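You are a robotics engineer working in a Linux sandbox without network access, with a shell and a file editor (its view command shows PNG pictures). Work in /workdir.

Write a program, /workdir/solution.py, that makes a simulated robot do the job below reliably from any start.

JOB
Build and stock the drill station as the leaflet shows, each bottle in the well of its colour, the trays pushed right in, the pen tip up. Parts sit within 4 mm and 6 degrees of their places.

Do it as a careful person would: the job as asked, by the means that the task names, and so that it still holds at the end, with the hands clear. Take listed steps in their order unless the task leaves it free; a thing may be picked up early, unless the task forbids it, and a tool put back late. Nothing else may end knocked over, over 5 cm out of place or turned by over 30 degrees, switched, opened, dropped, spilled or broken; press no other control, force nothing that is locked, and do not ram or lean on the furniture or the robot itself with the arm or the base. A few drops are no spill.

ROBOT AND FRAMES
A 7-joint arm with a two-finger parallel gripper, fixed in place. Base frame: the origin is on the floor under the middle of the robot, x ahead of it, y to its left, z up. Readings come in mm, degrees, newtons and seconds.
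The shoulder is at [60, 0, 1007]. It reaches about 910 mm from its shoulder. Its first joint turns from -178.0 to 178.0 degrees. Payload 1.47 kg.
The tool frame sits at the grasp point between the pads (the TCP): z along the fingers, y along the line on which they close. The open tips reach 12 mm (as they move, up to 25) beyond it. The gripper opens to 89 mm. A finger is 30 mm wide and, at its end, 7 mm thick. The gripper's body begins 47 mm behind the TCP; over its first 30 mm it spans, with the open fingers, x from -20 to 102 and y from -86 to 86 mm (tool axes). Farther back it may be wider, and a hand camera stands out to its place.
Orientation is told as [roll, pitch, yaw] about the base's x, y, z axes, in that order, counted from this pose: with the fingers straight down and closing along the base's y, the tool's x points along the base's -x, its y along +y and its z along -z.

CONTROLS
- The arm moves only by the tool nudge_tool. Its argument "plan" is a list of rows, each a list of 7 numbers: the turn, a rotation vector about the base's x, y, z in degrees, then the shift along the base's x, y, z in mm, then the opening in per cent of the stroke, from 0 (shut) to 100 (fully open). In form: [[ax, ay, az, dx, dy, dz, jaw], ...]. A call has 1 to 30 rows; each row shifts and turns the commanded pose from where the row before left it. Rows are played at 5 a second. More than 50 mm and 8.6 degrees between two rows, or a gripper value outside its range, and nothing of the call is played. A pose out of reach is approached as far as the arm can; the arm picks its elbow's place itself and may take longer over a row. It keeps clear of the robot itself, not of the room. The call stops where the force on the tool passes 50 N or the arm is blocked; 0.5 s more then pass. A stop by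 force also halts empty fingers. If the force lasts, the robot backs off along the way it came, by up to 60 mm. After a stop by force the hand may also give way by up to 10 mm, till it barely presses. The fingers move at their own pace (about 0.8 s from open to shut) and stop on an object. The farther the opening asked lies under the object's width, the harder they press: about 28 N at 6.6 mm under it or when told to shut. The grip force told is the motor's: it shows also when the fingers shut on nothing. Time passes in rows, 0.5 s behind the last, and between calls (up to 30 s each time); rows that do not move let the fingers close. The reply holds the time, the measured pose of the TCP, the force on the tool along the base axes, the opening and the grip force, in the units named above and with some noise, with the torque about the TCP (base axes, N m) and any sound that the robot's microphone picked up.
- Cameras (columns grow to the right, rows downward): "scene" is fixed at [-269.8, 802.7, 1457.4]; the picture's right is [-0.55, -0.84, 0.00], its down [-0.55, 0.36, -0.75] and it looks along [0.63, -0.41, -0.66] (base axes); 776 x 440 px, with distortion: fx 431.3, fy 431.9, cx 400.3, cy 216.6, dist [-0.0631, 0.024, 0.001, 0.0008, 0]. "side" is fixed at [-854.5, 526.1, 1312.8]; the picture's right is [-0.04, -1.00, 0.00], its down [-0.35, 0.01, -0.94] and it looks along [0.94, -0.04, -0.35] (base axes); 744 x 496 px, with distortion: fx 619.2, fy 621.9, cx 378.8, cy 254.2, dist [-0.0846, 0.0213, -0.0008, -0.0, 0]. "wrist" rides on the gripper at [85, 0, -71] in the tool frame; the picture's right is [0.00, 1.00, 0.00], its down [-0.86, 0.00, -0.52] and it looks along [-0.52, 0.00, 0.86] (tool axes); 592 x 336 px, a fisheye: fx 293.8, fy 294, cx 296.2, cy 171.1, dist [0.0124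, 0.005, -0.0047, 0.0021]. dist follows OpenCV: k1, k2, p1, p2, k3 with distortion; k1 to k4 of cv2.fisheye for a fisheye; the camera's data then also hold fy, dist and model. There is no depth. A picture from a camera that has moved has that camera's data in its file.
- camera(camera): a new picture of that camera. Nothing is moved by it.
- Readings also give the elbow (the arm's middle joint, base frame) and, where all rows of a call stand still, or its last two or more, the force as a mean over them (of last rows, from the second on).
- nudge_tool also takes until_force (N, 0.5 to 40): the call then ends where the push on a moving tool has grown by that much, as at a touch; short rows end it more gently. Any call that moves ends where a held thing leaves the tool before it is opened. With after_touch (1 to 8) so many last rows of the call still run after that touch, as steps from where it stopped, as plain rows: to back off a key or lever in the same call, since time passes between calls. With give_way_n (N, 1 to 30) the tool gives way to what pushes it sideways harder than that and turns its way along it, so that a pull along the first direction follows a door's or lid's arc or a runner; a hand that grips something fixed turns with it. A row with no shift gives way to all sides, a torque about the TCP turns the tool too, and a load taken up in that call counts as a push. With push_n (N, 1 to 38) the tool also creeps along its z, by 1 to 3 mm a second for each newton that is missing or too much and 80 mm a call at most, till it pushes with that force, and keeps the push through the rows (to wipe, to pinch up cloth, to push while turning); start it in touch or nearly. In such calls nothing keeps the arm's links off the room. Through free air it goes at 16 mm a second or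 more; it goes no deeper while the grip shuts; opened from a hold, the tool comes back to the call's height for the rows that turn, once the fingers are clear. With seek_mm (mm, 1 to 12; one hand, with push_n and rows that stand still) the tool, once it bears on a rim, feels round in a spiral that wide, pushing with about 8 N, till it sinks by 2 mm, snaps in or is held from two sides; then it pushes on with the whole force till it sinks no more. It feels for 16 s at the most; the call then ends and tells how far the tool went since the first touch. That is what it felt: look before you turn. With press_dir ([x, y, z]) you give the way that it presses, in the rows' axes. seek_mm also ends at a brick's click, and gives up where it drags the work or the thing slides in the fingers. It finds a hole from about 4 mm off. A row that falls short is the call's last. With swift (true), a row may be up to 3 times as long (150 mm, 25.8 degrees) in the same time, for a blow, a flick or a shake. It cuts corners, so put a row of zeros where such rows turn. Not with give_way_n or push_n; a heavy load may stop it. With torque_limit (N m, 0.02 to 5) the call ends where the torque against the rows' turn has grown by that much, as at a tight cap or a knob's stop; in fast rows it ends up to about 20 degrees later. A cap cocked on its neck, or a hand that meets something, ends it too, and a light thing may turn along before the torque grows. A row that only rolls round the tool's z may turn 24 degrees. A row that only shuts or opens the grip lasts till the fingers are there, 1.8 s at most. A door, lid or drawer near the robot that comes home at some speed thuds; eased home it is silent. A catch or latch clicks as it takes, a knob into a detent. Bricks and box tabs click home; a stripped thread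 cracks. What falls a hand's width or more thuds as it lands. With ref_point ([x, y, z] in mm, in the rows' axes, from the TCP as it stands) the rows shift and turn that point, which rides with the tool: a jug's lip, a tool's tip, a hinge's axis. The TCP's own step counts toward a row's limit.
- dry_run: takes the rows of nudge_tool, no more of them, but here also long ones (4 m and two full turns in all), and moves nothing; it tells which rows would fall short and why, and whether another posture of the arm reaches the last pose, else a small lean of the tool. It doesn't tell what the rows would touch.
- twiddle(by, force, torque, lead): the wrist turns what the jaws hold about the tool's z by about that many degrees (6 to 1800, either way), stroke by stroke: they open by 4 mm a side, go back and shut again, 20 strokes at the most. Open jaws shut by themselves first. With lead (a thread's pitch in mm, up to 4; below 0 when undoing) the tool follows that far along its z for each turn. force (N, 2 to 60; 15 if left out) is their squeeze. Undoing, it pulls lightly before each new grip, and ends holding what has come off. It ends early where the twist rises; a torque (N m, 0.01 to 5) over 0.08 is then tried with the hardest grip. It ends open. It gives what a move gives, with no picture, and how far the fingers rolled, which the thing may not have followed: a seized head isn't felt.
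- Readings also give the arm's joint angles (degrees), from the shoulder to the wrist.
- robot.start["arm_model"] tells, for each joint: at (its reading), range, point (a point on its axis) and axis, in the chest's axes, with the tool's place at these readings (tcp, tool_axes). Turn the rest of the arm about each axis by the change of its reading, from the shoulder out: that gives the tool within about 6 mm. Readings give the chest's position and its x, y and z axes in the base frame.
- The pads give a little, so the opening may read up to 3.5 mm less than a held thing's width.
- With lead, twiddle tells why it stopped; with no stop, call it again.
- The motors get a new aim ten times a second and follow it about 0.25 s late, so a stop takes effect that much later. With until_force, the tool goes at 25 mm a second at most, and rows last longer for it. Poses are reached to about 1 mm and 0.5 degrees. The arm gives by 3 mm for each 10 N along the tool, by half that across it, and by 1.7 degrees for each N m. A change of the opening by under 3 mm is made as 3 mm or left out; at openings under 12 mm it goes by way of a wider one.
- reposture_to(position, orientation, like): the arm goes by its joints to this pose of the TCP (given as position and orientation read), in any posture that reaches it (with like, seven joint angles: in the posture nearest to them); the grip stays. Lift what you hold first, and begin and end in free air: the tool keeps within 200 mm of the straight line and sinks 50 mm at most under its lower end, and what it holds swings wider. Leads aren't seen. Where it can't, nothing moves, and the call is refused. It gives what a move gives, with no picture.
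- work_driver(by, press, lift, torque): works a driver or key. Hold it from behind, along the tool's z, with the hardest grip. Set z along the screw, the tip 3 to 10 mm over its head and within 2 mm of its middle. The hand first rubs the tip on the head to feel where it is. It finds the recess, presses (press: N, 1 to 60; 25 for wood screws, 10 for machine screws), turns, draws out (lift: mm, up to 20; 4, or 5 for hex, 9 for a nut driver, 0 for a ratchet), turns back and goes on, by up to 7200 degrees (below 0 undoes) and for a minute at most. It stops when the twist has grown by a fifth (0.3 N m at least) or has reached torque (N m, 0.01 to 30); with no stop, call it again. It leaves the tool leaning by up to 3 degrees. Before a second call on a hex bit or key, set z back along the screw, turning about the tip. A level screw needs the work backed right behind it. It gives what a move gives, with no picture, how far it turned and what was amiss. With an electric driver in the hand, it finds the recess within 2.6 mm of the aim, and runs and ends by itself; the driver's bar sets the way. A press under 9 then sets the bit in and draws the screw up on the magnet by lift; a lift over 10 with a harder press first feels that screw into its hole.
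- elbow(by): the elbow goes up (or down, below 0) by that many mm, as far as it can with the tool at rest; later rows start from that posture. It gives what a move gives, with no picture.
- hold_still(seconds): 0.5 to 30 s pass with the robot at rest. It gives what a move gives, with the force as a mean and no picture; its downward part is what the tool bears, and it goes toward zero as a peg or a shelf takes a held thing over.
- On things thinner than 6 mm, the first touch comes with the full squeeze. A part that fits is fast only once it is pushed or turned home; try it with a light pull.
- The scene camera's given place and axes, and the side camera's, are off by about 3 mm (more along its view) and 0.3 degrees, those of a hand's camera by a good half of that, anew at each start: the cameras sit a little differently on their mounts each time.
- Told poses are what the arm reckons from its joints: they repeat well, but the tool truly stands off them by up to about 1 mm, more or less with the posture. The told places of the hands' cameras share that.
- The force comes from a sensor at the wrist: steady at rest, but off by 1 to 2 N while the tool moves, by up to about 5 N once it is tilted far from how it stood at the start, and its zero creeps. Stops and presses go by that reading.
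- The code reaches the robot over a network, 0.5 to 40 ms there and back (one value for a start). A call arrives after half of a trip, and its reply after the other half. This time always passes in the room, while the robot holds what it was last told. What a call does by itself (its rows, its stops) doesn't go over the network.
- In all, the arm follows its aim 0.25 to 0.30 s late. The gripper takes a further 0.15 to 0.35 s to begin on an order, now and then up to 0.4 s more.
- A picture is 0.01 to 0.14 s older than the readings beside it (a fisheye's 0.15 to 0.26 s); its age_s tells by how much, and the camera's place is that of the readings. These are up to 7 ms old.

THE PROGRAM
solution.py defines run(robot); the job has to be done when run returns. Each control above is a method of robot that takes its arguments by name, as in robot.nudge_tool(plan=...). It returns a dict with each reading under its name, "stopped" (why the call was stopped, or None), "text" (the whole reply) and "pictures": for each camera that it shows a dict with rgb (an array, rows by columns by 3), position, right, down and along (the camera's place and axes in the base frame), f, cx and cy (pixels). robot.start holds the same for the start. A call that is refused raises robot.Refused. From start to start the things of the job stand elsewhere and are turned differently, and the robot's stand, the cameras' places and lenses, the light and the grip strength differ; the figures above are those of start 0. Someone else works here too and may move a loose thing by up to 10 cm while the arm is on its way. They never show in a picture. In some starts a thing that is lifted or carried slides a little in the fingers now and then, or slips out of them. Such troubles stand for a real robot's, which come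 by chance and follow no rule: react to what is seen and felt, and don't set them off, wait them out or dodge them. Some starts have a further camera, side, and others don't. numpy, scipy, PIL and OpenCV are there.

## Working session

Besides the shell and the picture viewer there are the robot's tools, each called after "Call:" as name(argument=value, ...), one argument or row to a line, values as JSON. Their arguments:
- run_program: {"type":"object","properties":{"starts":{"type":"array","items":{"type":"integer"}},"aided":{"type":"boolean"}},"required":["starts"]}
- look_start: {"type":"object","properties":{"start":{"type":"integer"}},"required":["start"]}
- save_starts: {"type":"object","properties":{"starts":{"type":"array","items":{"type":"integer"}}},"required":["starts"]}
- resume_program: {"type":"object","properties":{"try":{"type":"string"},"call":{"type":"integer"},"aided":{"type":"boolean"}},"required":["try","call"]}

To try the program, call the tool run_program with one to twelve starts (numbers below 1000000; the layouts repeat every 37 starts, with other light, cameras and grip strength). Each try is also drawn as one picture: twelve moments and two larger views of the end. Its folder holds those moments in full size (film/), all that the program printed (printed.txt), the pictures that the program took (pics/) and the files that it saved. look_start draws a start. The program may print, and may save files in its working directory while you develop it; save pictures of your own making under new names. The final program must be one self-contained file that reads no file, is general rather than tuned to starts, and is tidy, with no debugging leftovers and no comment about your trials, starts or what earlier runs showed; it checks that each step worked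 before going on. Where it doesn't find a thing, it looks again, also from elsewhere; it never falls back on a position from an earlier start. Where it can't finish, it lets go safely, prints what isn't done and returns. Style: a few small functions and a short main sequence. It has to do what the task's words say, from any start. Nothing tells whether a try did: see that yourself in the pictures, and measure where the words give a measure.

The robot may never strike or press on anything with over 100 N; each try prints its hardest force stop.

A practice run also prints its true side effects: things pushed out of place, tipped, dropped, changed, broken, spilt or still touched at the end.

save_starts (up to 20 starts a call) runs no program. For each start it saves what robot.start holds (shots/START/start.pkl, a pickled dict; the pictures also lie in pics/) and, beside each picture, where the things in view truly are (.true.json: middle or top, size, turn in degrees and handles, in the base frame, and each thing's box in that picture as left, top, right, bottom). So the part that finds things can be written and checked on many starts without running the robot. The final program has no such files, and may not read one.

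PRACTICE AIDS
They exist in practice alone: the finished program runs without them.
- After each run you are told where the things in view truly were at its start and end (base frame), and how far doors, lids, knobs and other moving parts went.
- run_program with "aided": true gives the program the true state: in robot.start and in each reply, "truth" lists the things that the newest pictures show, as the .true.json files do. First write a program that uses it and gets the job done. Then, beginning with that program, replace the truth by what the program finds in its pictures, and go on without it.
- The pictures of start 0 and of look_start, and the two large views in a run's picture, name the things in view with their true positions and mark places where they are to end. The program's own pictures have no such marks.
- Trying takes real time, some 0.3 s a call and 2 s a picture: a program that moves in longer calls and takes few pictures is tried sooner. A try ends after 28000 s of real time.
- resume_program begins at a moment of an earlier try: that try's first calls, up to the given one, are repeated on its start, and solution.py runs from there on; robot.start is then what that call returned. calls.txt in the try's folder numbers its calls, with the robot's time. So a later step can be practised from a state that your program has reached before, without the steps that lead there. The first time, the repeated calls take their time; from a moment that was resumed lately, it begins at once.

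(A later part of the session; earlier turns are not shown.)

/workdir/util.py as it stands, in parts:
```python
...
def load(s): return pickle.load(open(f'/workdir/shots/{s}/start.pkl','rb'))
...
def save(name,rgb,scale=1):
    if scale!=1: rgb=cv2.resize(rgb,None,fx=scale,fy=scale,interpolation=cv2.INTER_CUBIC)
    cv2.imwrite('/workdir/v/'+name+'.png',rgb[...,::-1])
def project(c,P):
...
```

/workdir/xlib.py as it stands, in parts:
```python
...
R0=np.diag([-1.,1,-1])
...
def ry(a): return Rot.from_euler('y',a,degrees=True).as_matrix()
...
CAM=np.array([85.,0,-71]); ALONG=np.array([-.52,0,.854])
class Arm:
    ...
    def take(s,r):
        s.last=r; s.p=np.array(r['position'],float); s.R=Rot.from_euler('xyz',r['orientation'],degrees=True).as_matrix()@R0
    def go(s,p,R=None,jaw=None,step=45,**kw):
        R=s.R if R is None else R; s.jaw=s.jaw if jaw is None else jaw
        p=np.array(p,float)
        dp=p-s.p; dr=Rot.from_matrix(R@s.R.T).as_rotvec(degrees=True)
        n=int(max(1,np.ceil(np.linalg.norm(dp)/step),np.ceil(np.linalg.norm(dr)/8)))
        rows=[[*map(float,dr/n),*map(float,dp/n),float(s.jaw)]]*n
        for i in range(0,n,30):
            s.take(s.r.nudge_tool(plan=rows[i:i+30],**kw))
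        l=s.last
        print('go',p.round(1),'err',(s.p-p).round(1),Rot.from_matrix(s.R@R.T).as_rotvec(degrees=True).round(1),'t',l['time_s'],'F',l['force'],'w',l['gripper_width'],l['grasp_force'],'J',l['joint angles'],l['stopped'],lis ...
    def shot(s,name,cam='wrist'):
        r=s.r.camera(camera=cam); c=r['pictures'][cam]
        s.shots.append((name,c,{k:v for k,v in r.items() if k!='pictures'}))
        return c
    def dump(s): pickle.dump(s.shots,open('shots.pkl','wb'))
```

View /workdir/v/a.png

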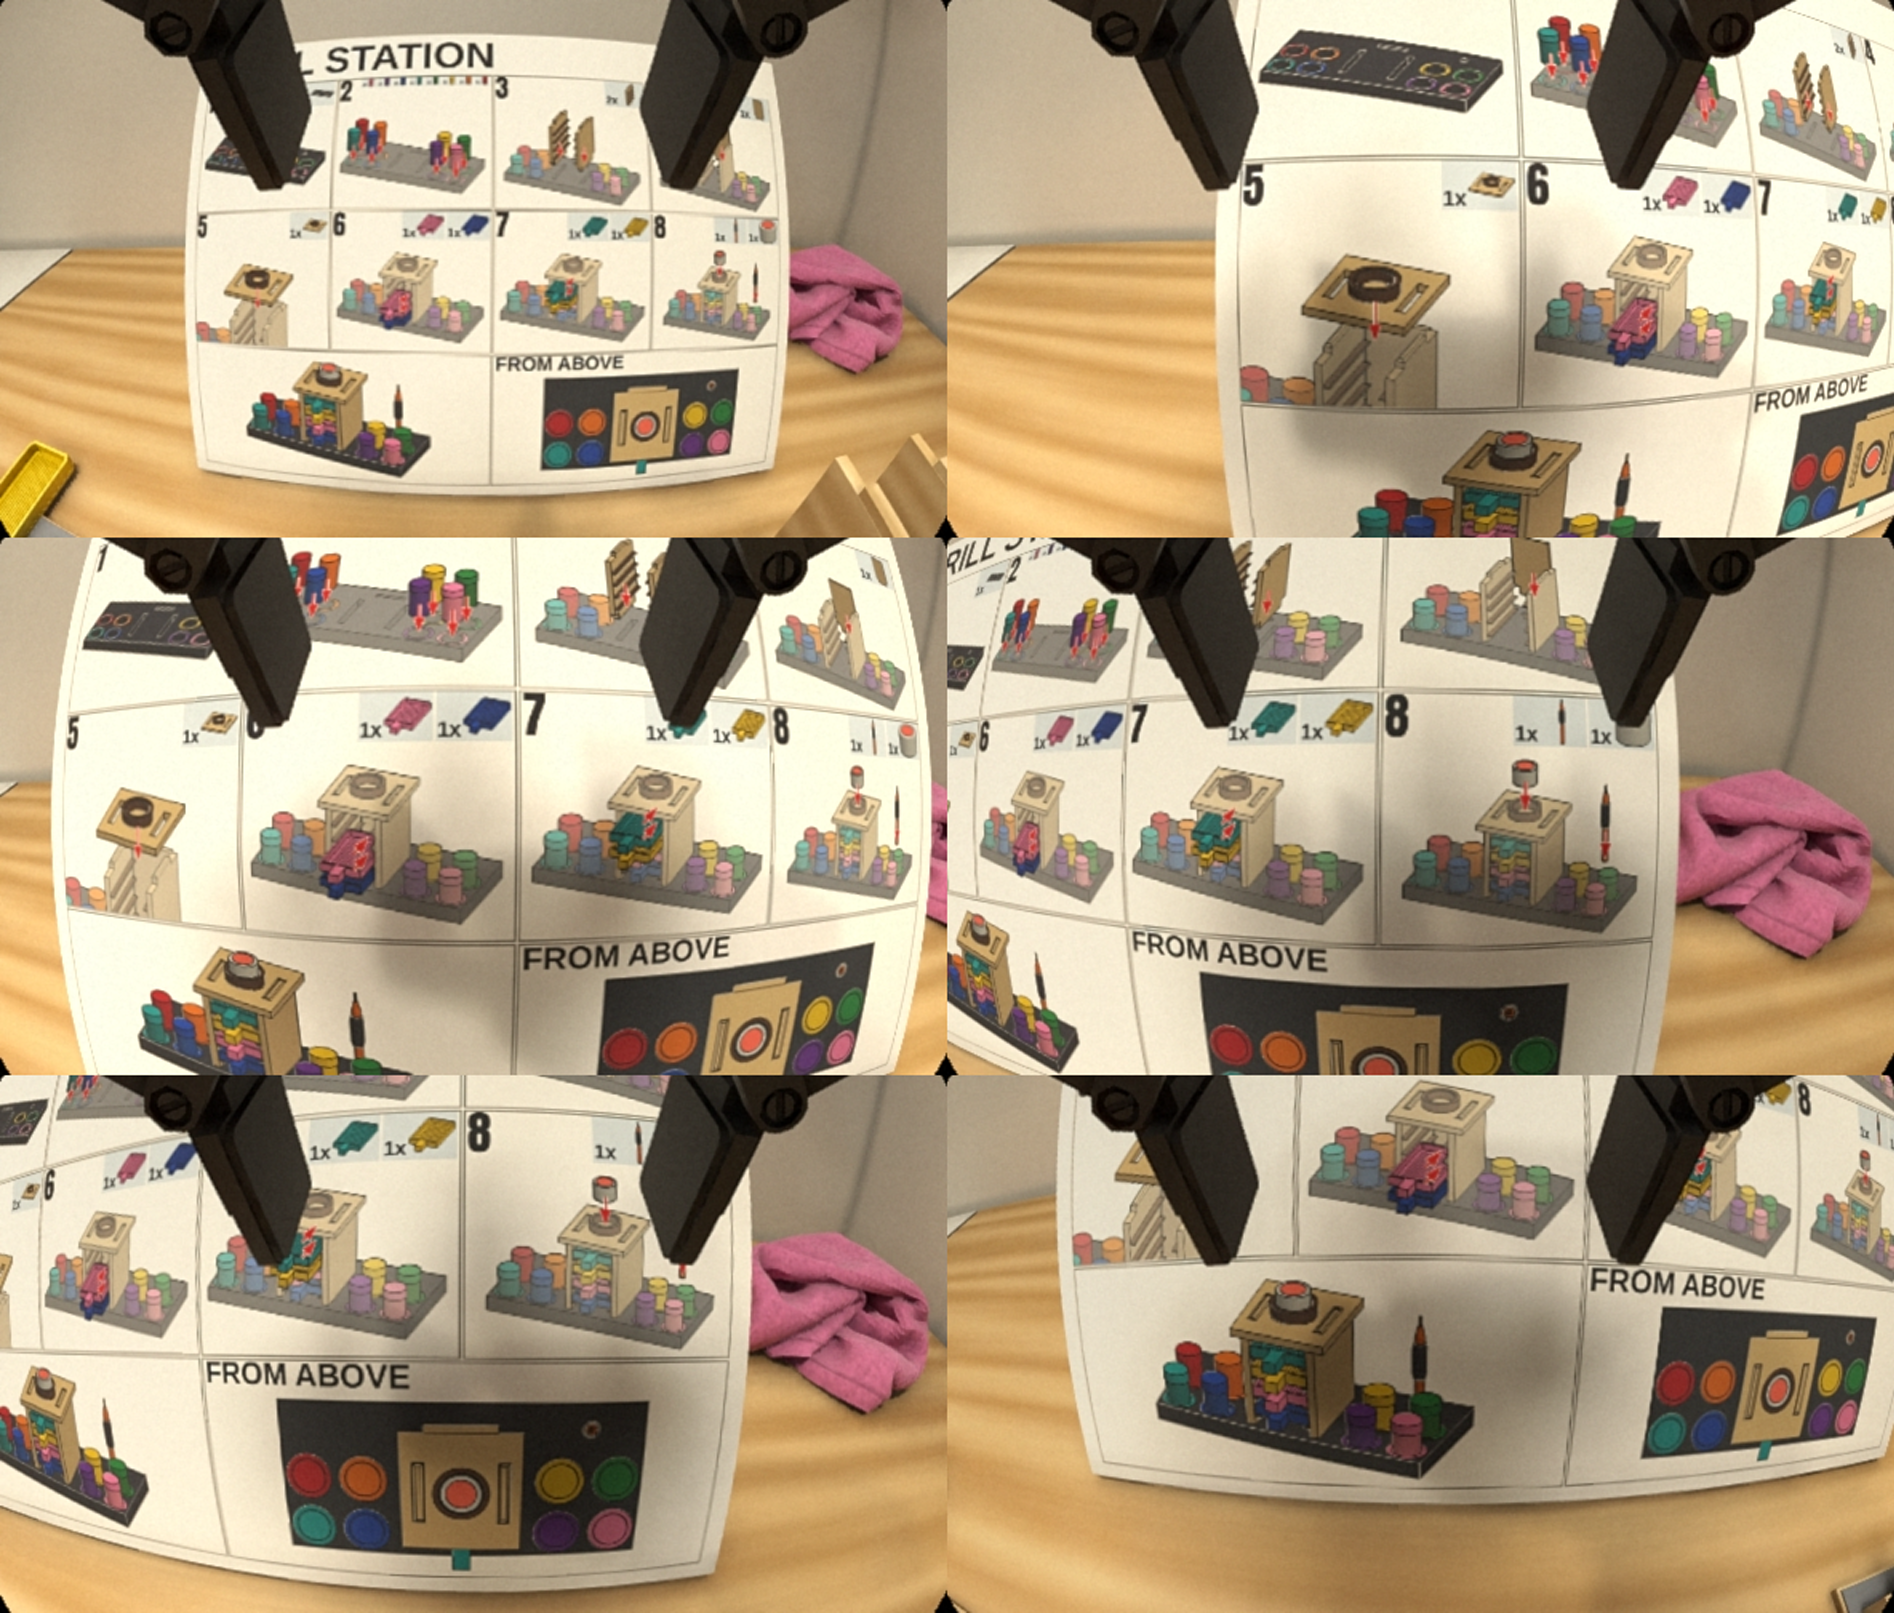

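View /workdir/v/b.png

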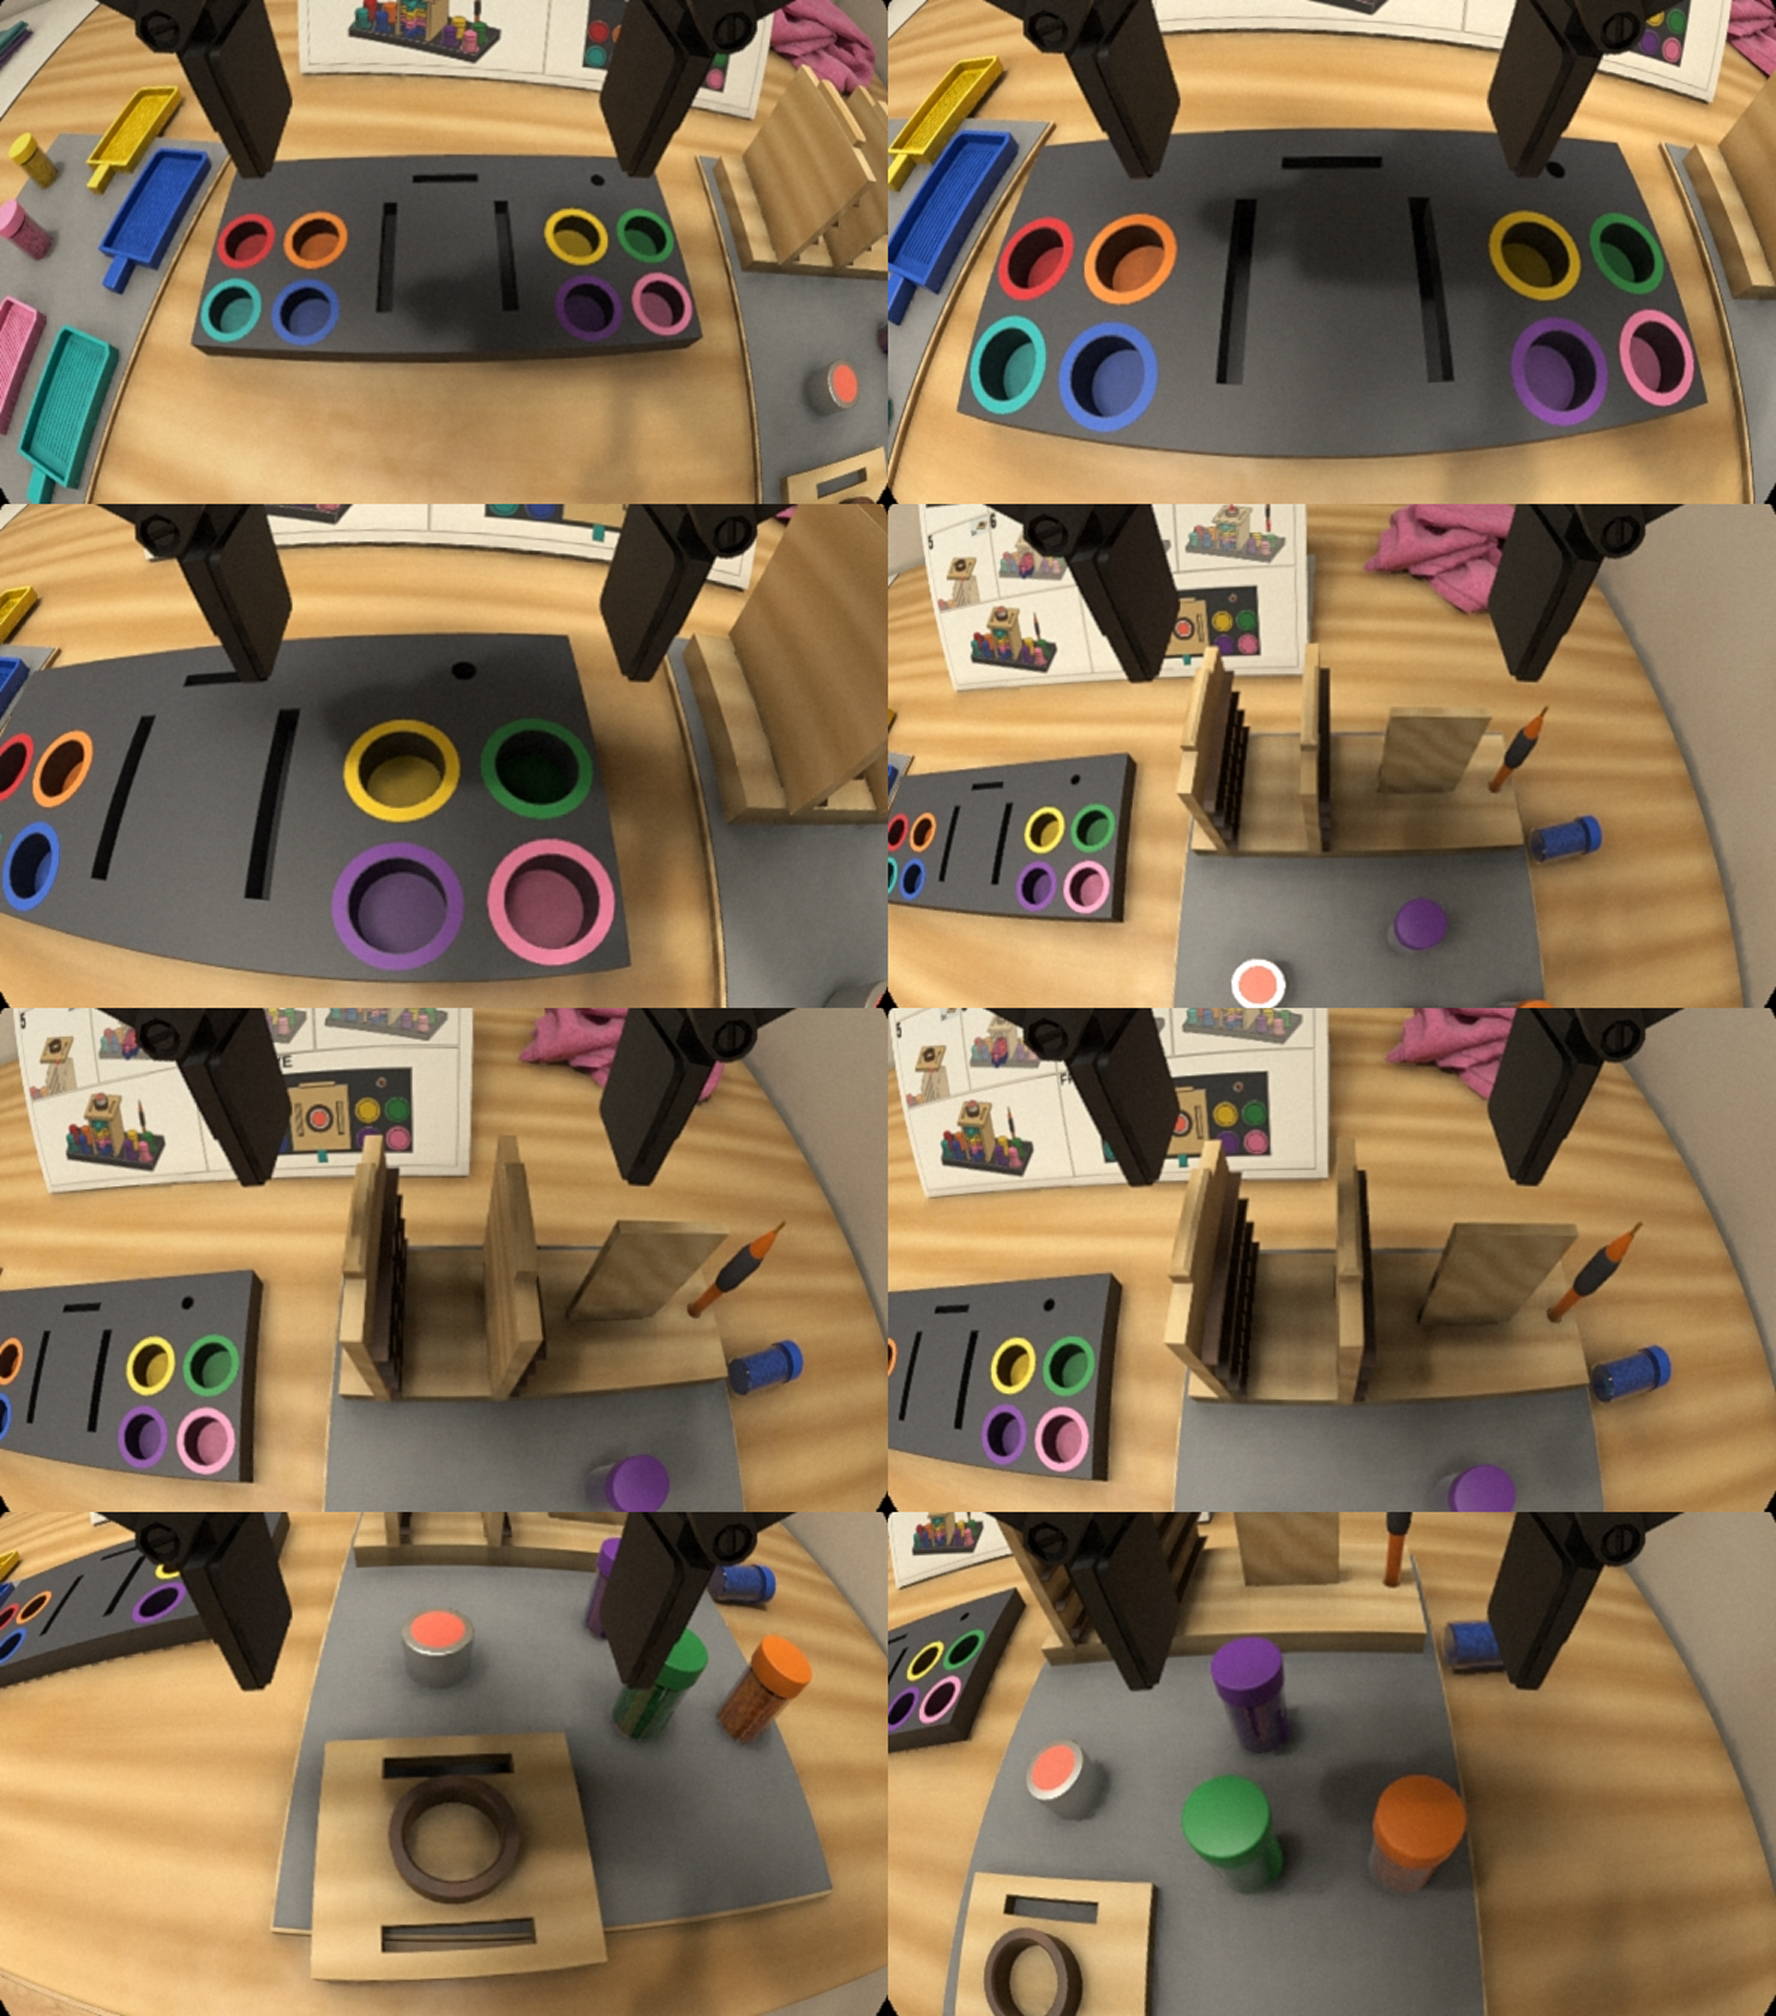

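```bash
cd /workdir; cat >> util.py <<'E'
def rz(a):
    a=np.radians(a); return np.array([[np.cos(a),-np.sin(a),0],[np.sin(a),np.cos(a),0],[0,0,1]])
def rect(c,O,ex,ey,xr,yr,s=4,grid=10):
    """orthophoto on a plane; x right, y up"""
    xs=np.arange(xr[0],xr[1],1/s); ys=np.arange(yr[1],yr[0],-1/s)
    X,Y=np.meshgrid(xs,ys); P=np.array(O,float)+X[...,None]*np.array(ex,float)+Y[...,None]*np.array(ey,float)
    uv=project(c,P).astype(np.float32)
    im=cv2.remap(np.ascontiguousarray(c['rgb']),uv[...,0],uv[...,1],cv2.INTER_CUBIC)
    if grid:
        for x in range(int(np.ceil(xr[0]/grid))*grid,int(xr[1]),grid):
            i=int(round((x-xr[0])*s))
            for y in range(int(np.ceil(yr[0]/grid))*grid,int(yr[1]),grid):
                j=int(round((yr[1]-y)*s)); cv2.circle(im,(i,j),1,(0,255,255),-1)
            if x%(2*grid)==0: cv2.putText(im,str(x),(i-10,12),0,.4,(0,255,255),1)
        for y in range(int(np.ceil(yr[0]/grid))*grid,int(yr[1]),grid):
            if y%(2*grid)==0: cv2.putText(im,str(y),(0,int((yr[1]-y)*s)+4),0,.4,(0,255,255),1)
    return im
E
python3 -c "
from util import *
S=pickle.load(open('runs/003_start0/shots.pkl','rb'))
B=rz(-40)
a=rect(S[10][1],[447,462,762],B[:,0],B[:,1],(-150,150),(-75,75),5)
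b=rect(S[11][1],[447,462,762],B[:,0],B[:,1],(-150,150),(-75,75),5)
save('a',np.vstack([a,b]))
save('b',np.hstack([S[7][1]['rgb'][::-1,::-1][160:336,150:440],S[8][1]['rgb'][::-1,::-1][100:276,110:400]]),3.3)
print(S[10][2]['truth'])
"
```

```text
[{'name': 'station base', 'centre': [447.0, 462.0, 751.0], 'size': [286.0, 130.0, 22.0], 'yaw': -40.0, 'tilt': 0, 'foot_top_z': [740.0, 762.0]}, {'name': 'railed tower side', 'centre': [642.0, 334.0, 806.0], 'size': [14.0, 96.0, 115.0], 'yaw': -45.0, 'tilt': 0, 'foot_top_z': [749.0, 864.0]}, {'name': 'railed tower side', 'centre': [684.0, 291.0, 806.0], 'size': [14.0, 96.0, 115.0], 'yaw': -45.0, 'tilt': 0, 'foot_top_z': [749.0, 864.0]}, {'name': 'tower back', 'centre': [732.0, 244.0, 801.0], 'size': [56.0, 6.0, 105.0], 'yaw': -45.0, 'tilt': 0, 'foot_top_z': [749.0, 854.0]}, {'name': 'tower roof', 'centre': [503.0, 152.0, 756.0], 'size': [94.0, 100.0, 20.0], 'yaw': -132.0, 'tilt': 0, 'foot_top_z': [746.0, 766.0]}, {'name': 'blue tower tray', 'centre': [301.0, 622.0, 752.0], 'size': [56.0, 120.0, 12.0], 'yaw': -51.0, 'tilt': 0, 'foot_top_z': [746.0, 758.0]}, {'name': 'pink tower tray', 'centre': [125.0, 593.0, 752.0], 'size': [56.0, 120.0, 12.0], 'yaw': -51.0, 'tilt': 0, 'foot_top_z': [746.0, 758.0]}, {'name': 'yellow tower tray', 'centre': [308.0, 731.0, 752.0], 'size': [56.0, 120.0, 12.0], 'yaw': -50.0, 'tilt': 0, 'foot_top_z': [746.0, 758.0]}, {'name': 'teal tower tray', 'centre': [180.0, 524.0, 752.0], 'size': [56.0, 120.0, 12.0], 'yaw': -51.0, 'tilt': 0, 'foot_top_z': [746.0, 758.0]}, {'name': 'red drill bottle', 'centre': [92.0, 666.0, 771.0], 'size': [29.0, 29.0, 51.0], 'yaw': 132.0, 'tilt': 0, 'foot_top_z': [746.0, 797.0]}, {'name': 'orange drill bottle', 'centre': [652.0, 91.0, 771.0], 'size': [29.0, 29.0, 51.0], 'yaw': -45.0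, 'tilt': 0, 'foot_top_z': [746.0, 797.0]}, {'name': 'yellow drill bottle', 'centre': [213.0, 766.0, 771.0], 'size': [29.0, 29.0, 51.0], 'yaw': -51.0, 'tilt': 0, 'foot_top_z': [746.0, 797.0]}, {'name': 'green drill bottle', 'centre': [608.0, 134.0, 771.0], 'size': [29.0, 29.0, 51.0], 'yaw': -45.0, 'tilt': 0, 'foot_top_z': [746.0, 797.0]}, {'name': 'teal drill bottle', 'centre': [49.0, 635.0, 771.0], 'size': [29.0, 29.0, 51.0], 'yaw': -51.0, 'tilt': 0, 'foot_top_z': [746.0, 797.0]}, {'name': 'blue drill bottle', 'centre': [783.0, 134.0, 754.0], 'size': [29.0, 29.0, 51.0], 'yaw': 52.0, 'tilt': 89, 'foot_top_z': [736.0, 772.0]}, {'name': 'purple drill bottle', 'centre': [654.0, 180.0, 771.0], 'size': [29.0, 29.0, 51.0], 'yaw': -45.0, 'tilt': 0, 'foot_top_z': [746.0, 797.0]}]
```

View /workdir/v/a.png

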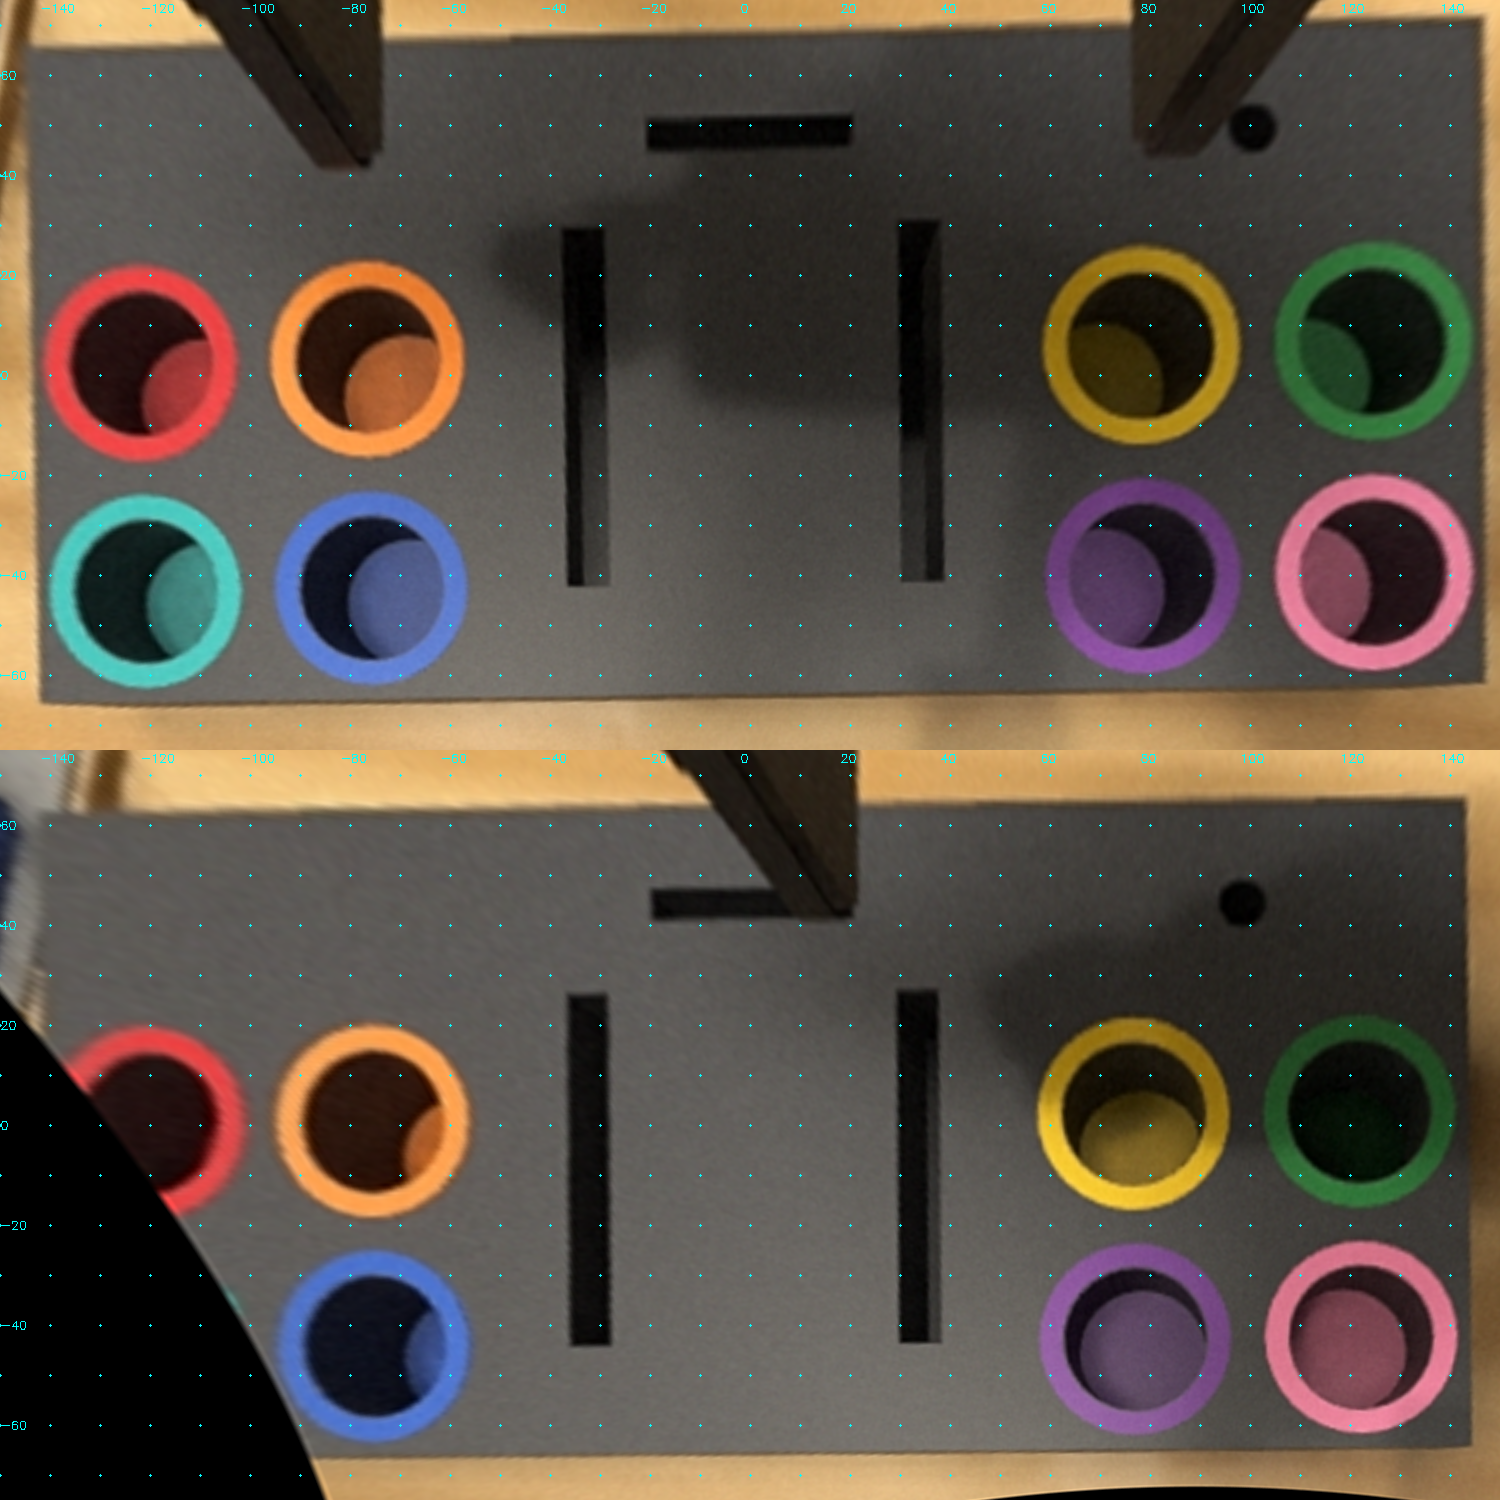

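View /workdir/v/b.png

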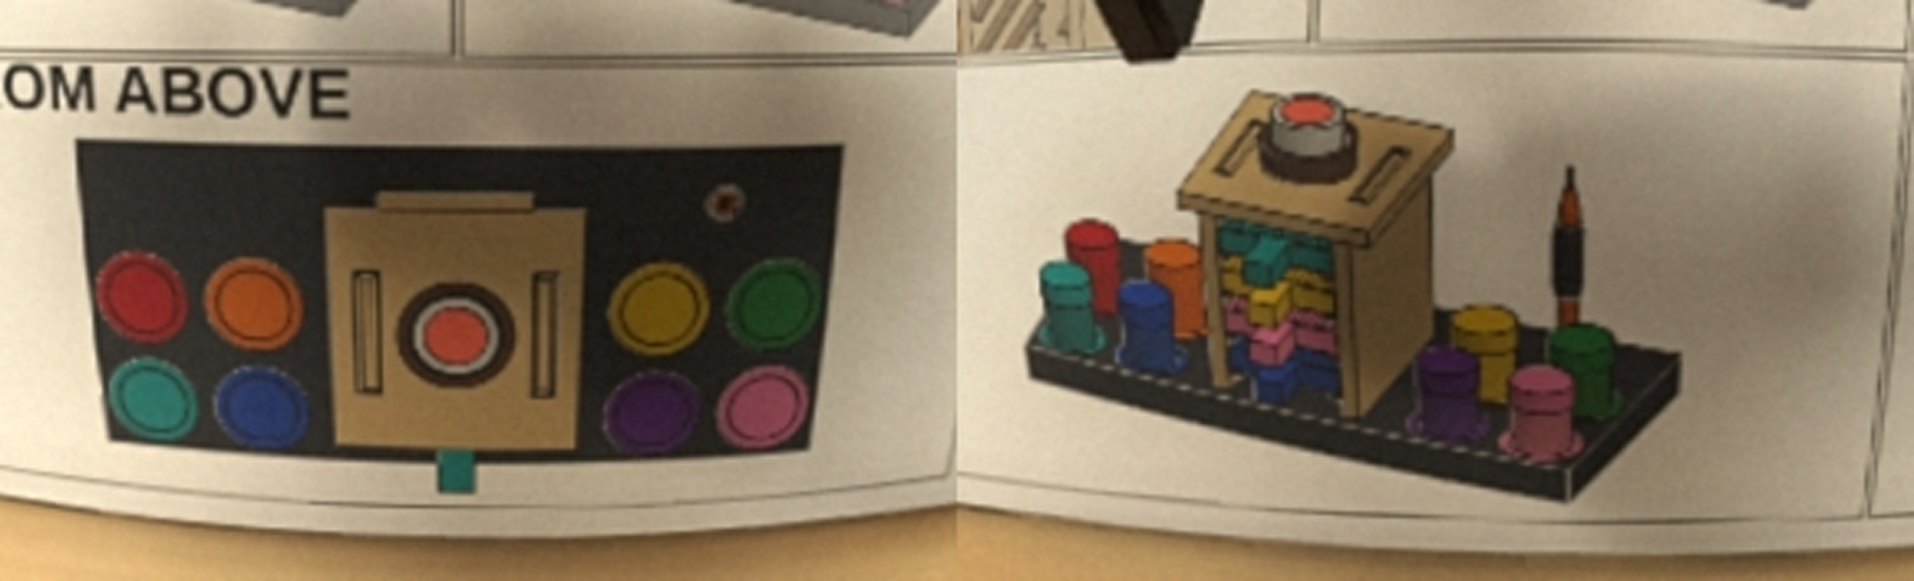

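```bash
cd /workdir
cat >> xlib.py <<'E'
def rotm(ax,ang):
    K=np.array([[0,-ax[2],ax[1]],[ax[2],0,-ax[0]],[-ax[1],ax[0],0]]); return np.eye(3)+np.sin(ang)*K+(1-np.cos(ang))*K@K
class Kin:
    def __init__(s,st):
        m=st['arm_model']; s.at=np.array(m['at']); s.lim=np.array(m['range']); c=np.array(st['chest position'])
        s.pt=np.array(m['point'])+c; s.ax=np.array(m['axis']); s.ax/=np.linalg.norm(s.ax,axis=1)[:,None]
        s.tcp=np.array(m['tcp'])+c; s.Rt=np.array(m['tool_axes']).T
    def fk(s,q):
        R=np.eye(3); t=np.zeros(3); P=[];A=[]
        for pt,ax,a in zip(s.pt,s.ax,np.radians(q-s.at)):
            P.append(R@pt+t);A.append(R@ax); M=rotm(ax,a); t=t+R@(pt-M@pt); R=R@M
        return R@s.tcp+t,R@s.Rt,np.array(P),np.array(A)
    def ik(s,p,R,q0):
        q=np.array(q0,float)
        for i in range(60):
            pp,RR,P,A=s.fk(q)
            e=np.r_[(p-pp)/300,Rot.from_matrix(R@RR.T).as_rotvec()]
            if np.abs(e).max()<1e-3: return q
            J=np.vstack([np.cross(A,pp-P).T/300,A.T])
            dq=J.T@np.linalg.solve(J@J.T+.003*np.eye(6),e)
            q=np.clip(q+np.degrees(dq)*min(1,.4/np.abs(dq).max()),s.lim[:,0]+3,s.lim[:,1]-3)
        return None
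    def natural(s,p,R):
        az=np.degrees(np.arctan2(p[1],p[0]-60)); yaw=np.degrees(np.arctan2(-R[1,0],-R[0,0]))
        return s.ik(p,R,[az,20,0,90,0,70,np.clip((az-yaw)%360-180,-165,165)])
def euler(R): return [float(x) for x in Rot.from_matrix(R@R0).as_euler('xyz',degrees=True)]
def repo(a,p,R,q):
    try:
        t0=a.last['time_s']
        a.take(a.r.reposture_to(position=[float(x) for x in p],orientation=euler(R),like=[float(x) for x in q]))
        l=a.last
        print('repo',p.round(1),'err',(a.p-p).round(1),Rot.from_matrix(a.R@R.T).as_rotvec(degrees=True).round(1),'dt',round(l['time_s']-t0,1),'want',np.round(q),'J',l['joint angles'],l['stopped'])
        return True
    except a.r.Refused as e:
        print('refused',p.round(),np.round(q),e); return False
E
cat xlib.py > solution.py; cat >> solution.py <<'E'
def run(robot):
    a=Arm(robot); K=Kin(robot.start); B=rz(-40); O=np.array([447,462,0.])
    L=lambda x,y,z: O+B@np.array([x,y,z])
    def goto(p,R):
        q=K.natural(p,R)
        if q is None: print('no ik',p); return False
        return repo(a,p,R,q)
    def view(name,pt,d,yaw,pitch=0,hop=True):
        R=rz(yaw+50)@ry(-pitch)@R0
        p=pt-d*(R@ALONG)-R@CAM
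        up=np.array([p[0],p[1],max(p[2],960)])
        if hop:
            a.go([a.p[0],a.p[1],max(a.p[2],960)])
            if not goto(up,R): return
        a.go(p,R); time.sleep(.6); a.shot(name)
    goto(L(0,-50,950),rz(230)@R0)
    print(a.last['text'])
    for row in ([0,0,0,0,0,0],[0,0,0,10,0,0],[0,0,0,0,0,0],[0,0,0,0,0,0],[0,0,0,.5,0,0],[0,0,0,.5,0,0],[0,0,0,-.5,0,0],[0,0,0,-.5,0,0],[0,0,0,-.5,0,0],[0,0,0,0,40,0],[0,0,0,0,0,0],[0,0,0,0,-40,0],[0,0,0,0,0,0],[.3,0,0,0,0,0],[.3,0,0,0,0,0],[-.3,0,0,0,0,0],[-.3,0,0,0,0,0]):
        r=robot.nudge_tool(plan=[row+[100]]); r2=robot.hold_still(seconds=.5); print(row,r['position'],r['orientation'],r2['position'],r2['orientation'],r2['force'])
    a.take(r2)
    print(robot.dry_run(plan=[[0,0,0,400,400,0,100]]))
    for yaw in (180,120,60,30,-30,-60,-120):
        view('base',L(0,0,762),200,yaw)
    for j in (100,70,50,30,10,0):
        a.go(L(0,-170,860),rz(230)@R0,j); time.sleep(1.5); a.take(robot.hold_still(seconds=.5)); a.shot('jaw%d %.1f'%(j,a.last['gripper_width']))
        if j in(100,30): a.shot('grip','side')
    a.go(L(-300,-60,930),rz(230)@R0,30)
    for yaw in (268,178):
        goto(np.array([-50,520,1000.]),rz(yaw)@R0); time.sleep(.5); a.shot('grip','side')
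    a.go(a.p,a.R,100)
    view('tray',L(-244,-124,752),150,175,-10)
    view('tray',L(-244,-124,752),150,85,0)
    view('tray',L(-215,29,752),150,-95,10)
    view('bot',L(-416,-123,771),150,90,15)
    view('roof',L(242,-201,756),150,175,-10)
    view('roof',L(242,-201,756),150,85,0)
    view('roof',L(242,-201,756),150,-95,0)
    view('side',L(262,24,840),190,175,-15)
    view('side',L(291,21,830),180,85,-5)
    view('side',L(232,27,830),180,-95,10)
    view('side',L(232,27,830),200,-35,10)
    view('side',L(262,24,830),200,45,10)
    view('pen',L(390,10,830),180,-60,20)
    view('pen',L(390,10,830),180,25,20)
    view('bot',L(468,-35,755),180,-70,20)
    a.dump()
E
```

```text
(no output)
```

Call:
run_program(
  starts=[0],
  aided=true,
)

```text
start 0: the program ran to its end; ended at 215 s after 150 calls; force stops 0; side effects: none; picture: runs/004_start0/film.png
truly, at the start (base frame, mm): station base middle [447.0, 462.0, 751.0], turned -40.0 degrees; railed tower side middle [642.0, 334.0, 806.0], turned -45.0 degrees; railed tower side middle [684.0, 291.0, 806.0], turned -45.0 degrees; tower back middle [732.0, 244.0, 801.0], turned -45.0 degrees; tower roof middle [503.0, 152.0, 756.0], turned -132.0 degrees; blue tower tray middle [301.0, 622.0, 752.0], turned -51.0 degrees; pink tower tray middle [125.0, 593.0, 752.0], turned -51.0 degrees; yellow tower tray middle [308.0, 731.0, 752.0], turned -50.0 degrees; teal tower tray middle [180.0, 524.0, 752.0], turned -51.0 degrees; red drill bottle middle [92.0, 666.0, 771.0], turned 132.0 degrees; orange drill bottle middle [652.0, 91.0, 771.0], turned -45.0 degrees; yellow drill bottle middle [213.0, 766.0, 771.0], turned -51.0 degrees; green drill bottle middle [608.0, 134.0, 771.0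], turned -45.0 degrees; teal drill bottle middle [49.0, 635.0, 771.0], turned -51.0 degrees; blue drill bottle middle [783.0, 134.0, 754.0], turned 52.0 degrees; purple drill bottle middle [654.0, 180.0, 771.0], turned -45.0 degrees
truly, at the end (base frame, mm): station base middle [447.0, 462.0, 751.0], turned -40.0 degrees; railed tower side middle [642.0, 334.0, 806.0], turned -45.0 degrees; railed tower side middle [684.0, 291.0, 806.0], turned -45.0 degrees; tower back middle [732.0, 244.0, 801.0], turned -45.0 degrees; tower roof middle [503.0, 152.0, 756.0], turned -132.0 degrees; blue tower tray middle [301.0, 622.0, 752.0], turned -51.0 degrees; pink tower tray middle [125.0, 593.0, 752.0], turned -51.0 degrees; yellow tower tray middle [308.0, 731.0, 752.0], turned -50.0 degrees; teal tower tray middle [180.0, 524.0, 752.0], turned -51.0 degrees; red drill bottle middle [92.0, 666.0, 771.0], turned 132.0 degrees; orange drill bottle middle [652.0, 91.0, 771.0], turned -45.0 degrees; yellow drill bottle middle [213.0, 766.0, 771.0], turned -51.0 degrees; green drill bottle middle [608.0, 134.0, 771.0], turned -45.0 degrees; teal drill bottle middle [49.0, 635.0, 771.0], turned -51.0 degrees; blue drill bottle middle [839.0, 116.0, 754.0], turned -94.0 degrees; purple drill bottle middle [654.0, 180.0, 771.0], turned -45.0 degrees
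9.7 910. ] err [ 0.2 -0.1 -0.8] [ 0.1  0.1 -0.1] t 174.0 F [0.3, -0.3, -0.5] w 88.5 0.2 J [33.6, 41.2, 2.1, 68.4, -11.9, 69.1, -95.7] None []
go [626.1 349.6 960. ] err [-0.1  0.1  0.1] [ 0.1 -0.1  0. ] t 175.7 F [0.0, -0.5, -0.7] w 88.5 0.0 J [33.5, 40.3, 2.5, 61.6, -11.6, 76.7, -96.9] None []
repo [607.3 324.2 960. ] err [ 1.  -0.   0.1] [ 0.1 -0.1  0. ] dt 2.0 want [  32.   26.   -1.   87.   -3.   58. -162.] J [29.6, 25.6, 2.4, 86.7, -4.5, 58.1, -161.3] None
go [607.3 324.2 925. ] err [-1.4  0.2 -0.4] [-0.2  0.1 -0. ] t 178.7 F [-0.1, 0.0, -0.5] w 88.5 0.1 J [29.5, 27.1, 2.6, 90.2, -5.2, 53.5, -160.5] None []
go [605.9 324.4 960. ] err [ 0.2 -0.3 -0.6] [0. 0. 0.] t 180.1 F [-1.0, 0.1, -0.5] w 88.5 0.0 J [29.2, 25.6, 3.1, 86.7, -5.1, 58.5, -160.8] None []
repo [666.3 276.1 960. ] err [ 0.5 -0.1  0.2] [ 0.2 -0.2  0.1] dt 6.0 want [ 21.  39.   1.  64.   9.  74. 104.] J [20.9, 39.2, 0.4, 63.8, 9.9, 74.3, 103.7] None
go [666.3 276.1 925. ] err [-0.6  0.1 -0.7] [-0.2  0.2  0. ] t 187.0 F [0.1, -0.3, -0.4] w 88.5 0.0 J [21.2, 39.9, 0.3, 68.2, 9.9, 69.6, 103.1] None []
go [665.7 276.2 960. ] err [-0.7  0.  -0.3] [ 0.  -0.   0.1] t 189.3 F [0.1, -0.4, -0.1] w 88.5 0.0 J [21.3, 39.2, 0.2, 63.6, 9.7, 74.7, 104.0] None []
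repo [716.4 225.3 960. ] err [-0.4  0.5 -0.2] [-0.  -0.1  0.2] dt 5.7 want [  24.   33.   -3.   79.  -11.   52. -143.] J [22.5, 32.4, -1.0, 79.5, -12.6, 51.5, -142.0] None
go [716.4 225.3 904.8] err [ 0.8 -0.8  0.9] [ 0.   0.1 -0.1] t 196.8 F [-0.3, -0.1, -0.1] w 88.5 0.0 J [22.2, 35.4, -1.0, 83.4, -13.8, 44.8, -140.0] None []
go [717.2 224.5 960. ] err [-0.7  0.1 -0.7] [0. 0. 0.] t 198.5 F [0.0, -0.8, 0.1] w 88.5 0.0 J [21.7, 32.6, 0.0, 79.0, -13.2, 52.0, -141.6] None []
repo [742.8 183.8 960. ] err [-0.4 -0.2 -0.1] [ 0.1 -0.1 -0. ] dt 5.7 want [  8.  44.   3.  58.  17.  70. 110.] J [9.3, 44.1, 0.4, 58.3, 19.1, 70.0, 109.1] None
go [742.8 183.8 904.8] err [0.4 0.7 0. ] [0.  0.2 0.1] t 205.2 F [-0.3, -0.4, -0.1] w 88.5 0.1 J [9.5, 45.9, 0.7, 64.0, 19.9, 63.1, 106.8] None []
go [743.2 184.5 960. ] err [-0.2 -0.5  0.8] [-0.1 -0.1 -0. ] t 207.0 F [-0.4, -0.3, -0.1] w 88.5 0.0 J [9.4, 44.7, 0.2, 57.0, 19.1, 70.8, 109.4] None []
repo [748.8 146.8 960. ] err [-0.2  0.3  0.6] [-0.2 -0.2 -0. ] dt 5.6 want [  17.   36.   -3.   74.  -12.   54. -139.] J [17.3, 35.4, -3.0, 74.4, -12.1, 54.1, -139.1] None
go [748.8 146.8 829.8] err [-0.  -0.  -0.8] [ 0.1  0.3 -0.1] t 214.0 F [-0.2, -0.3, -0.5] w 88.5 0.1 J [16.7, 43.8, -3.0, 82.4, -14.6, 38.5, -134.8] None []
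```

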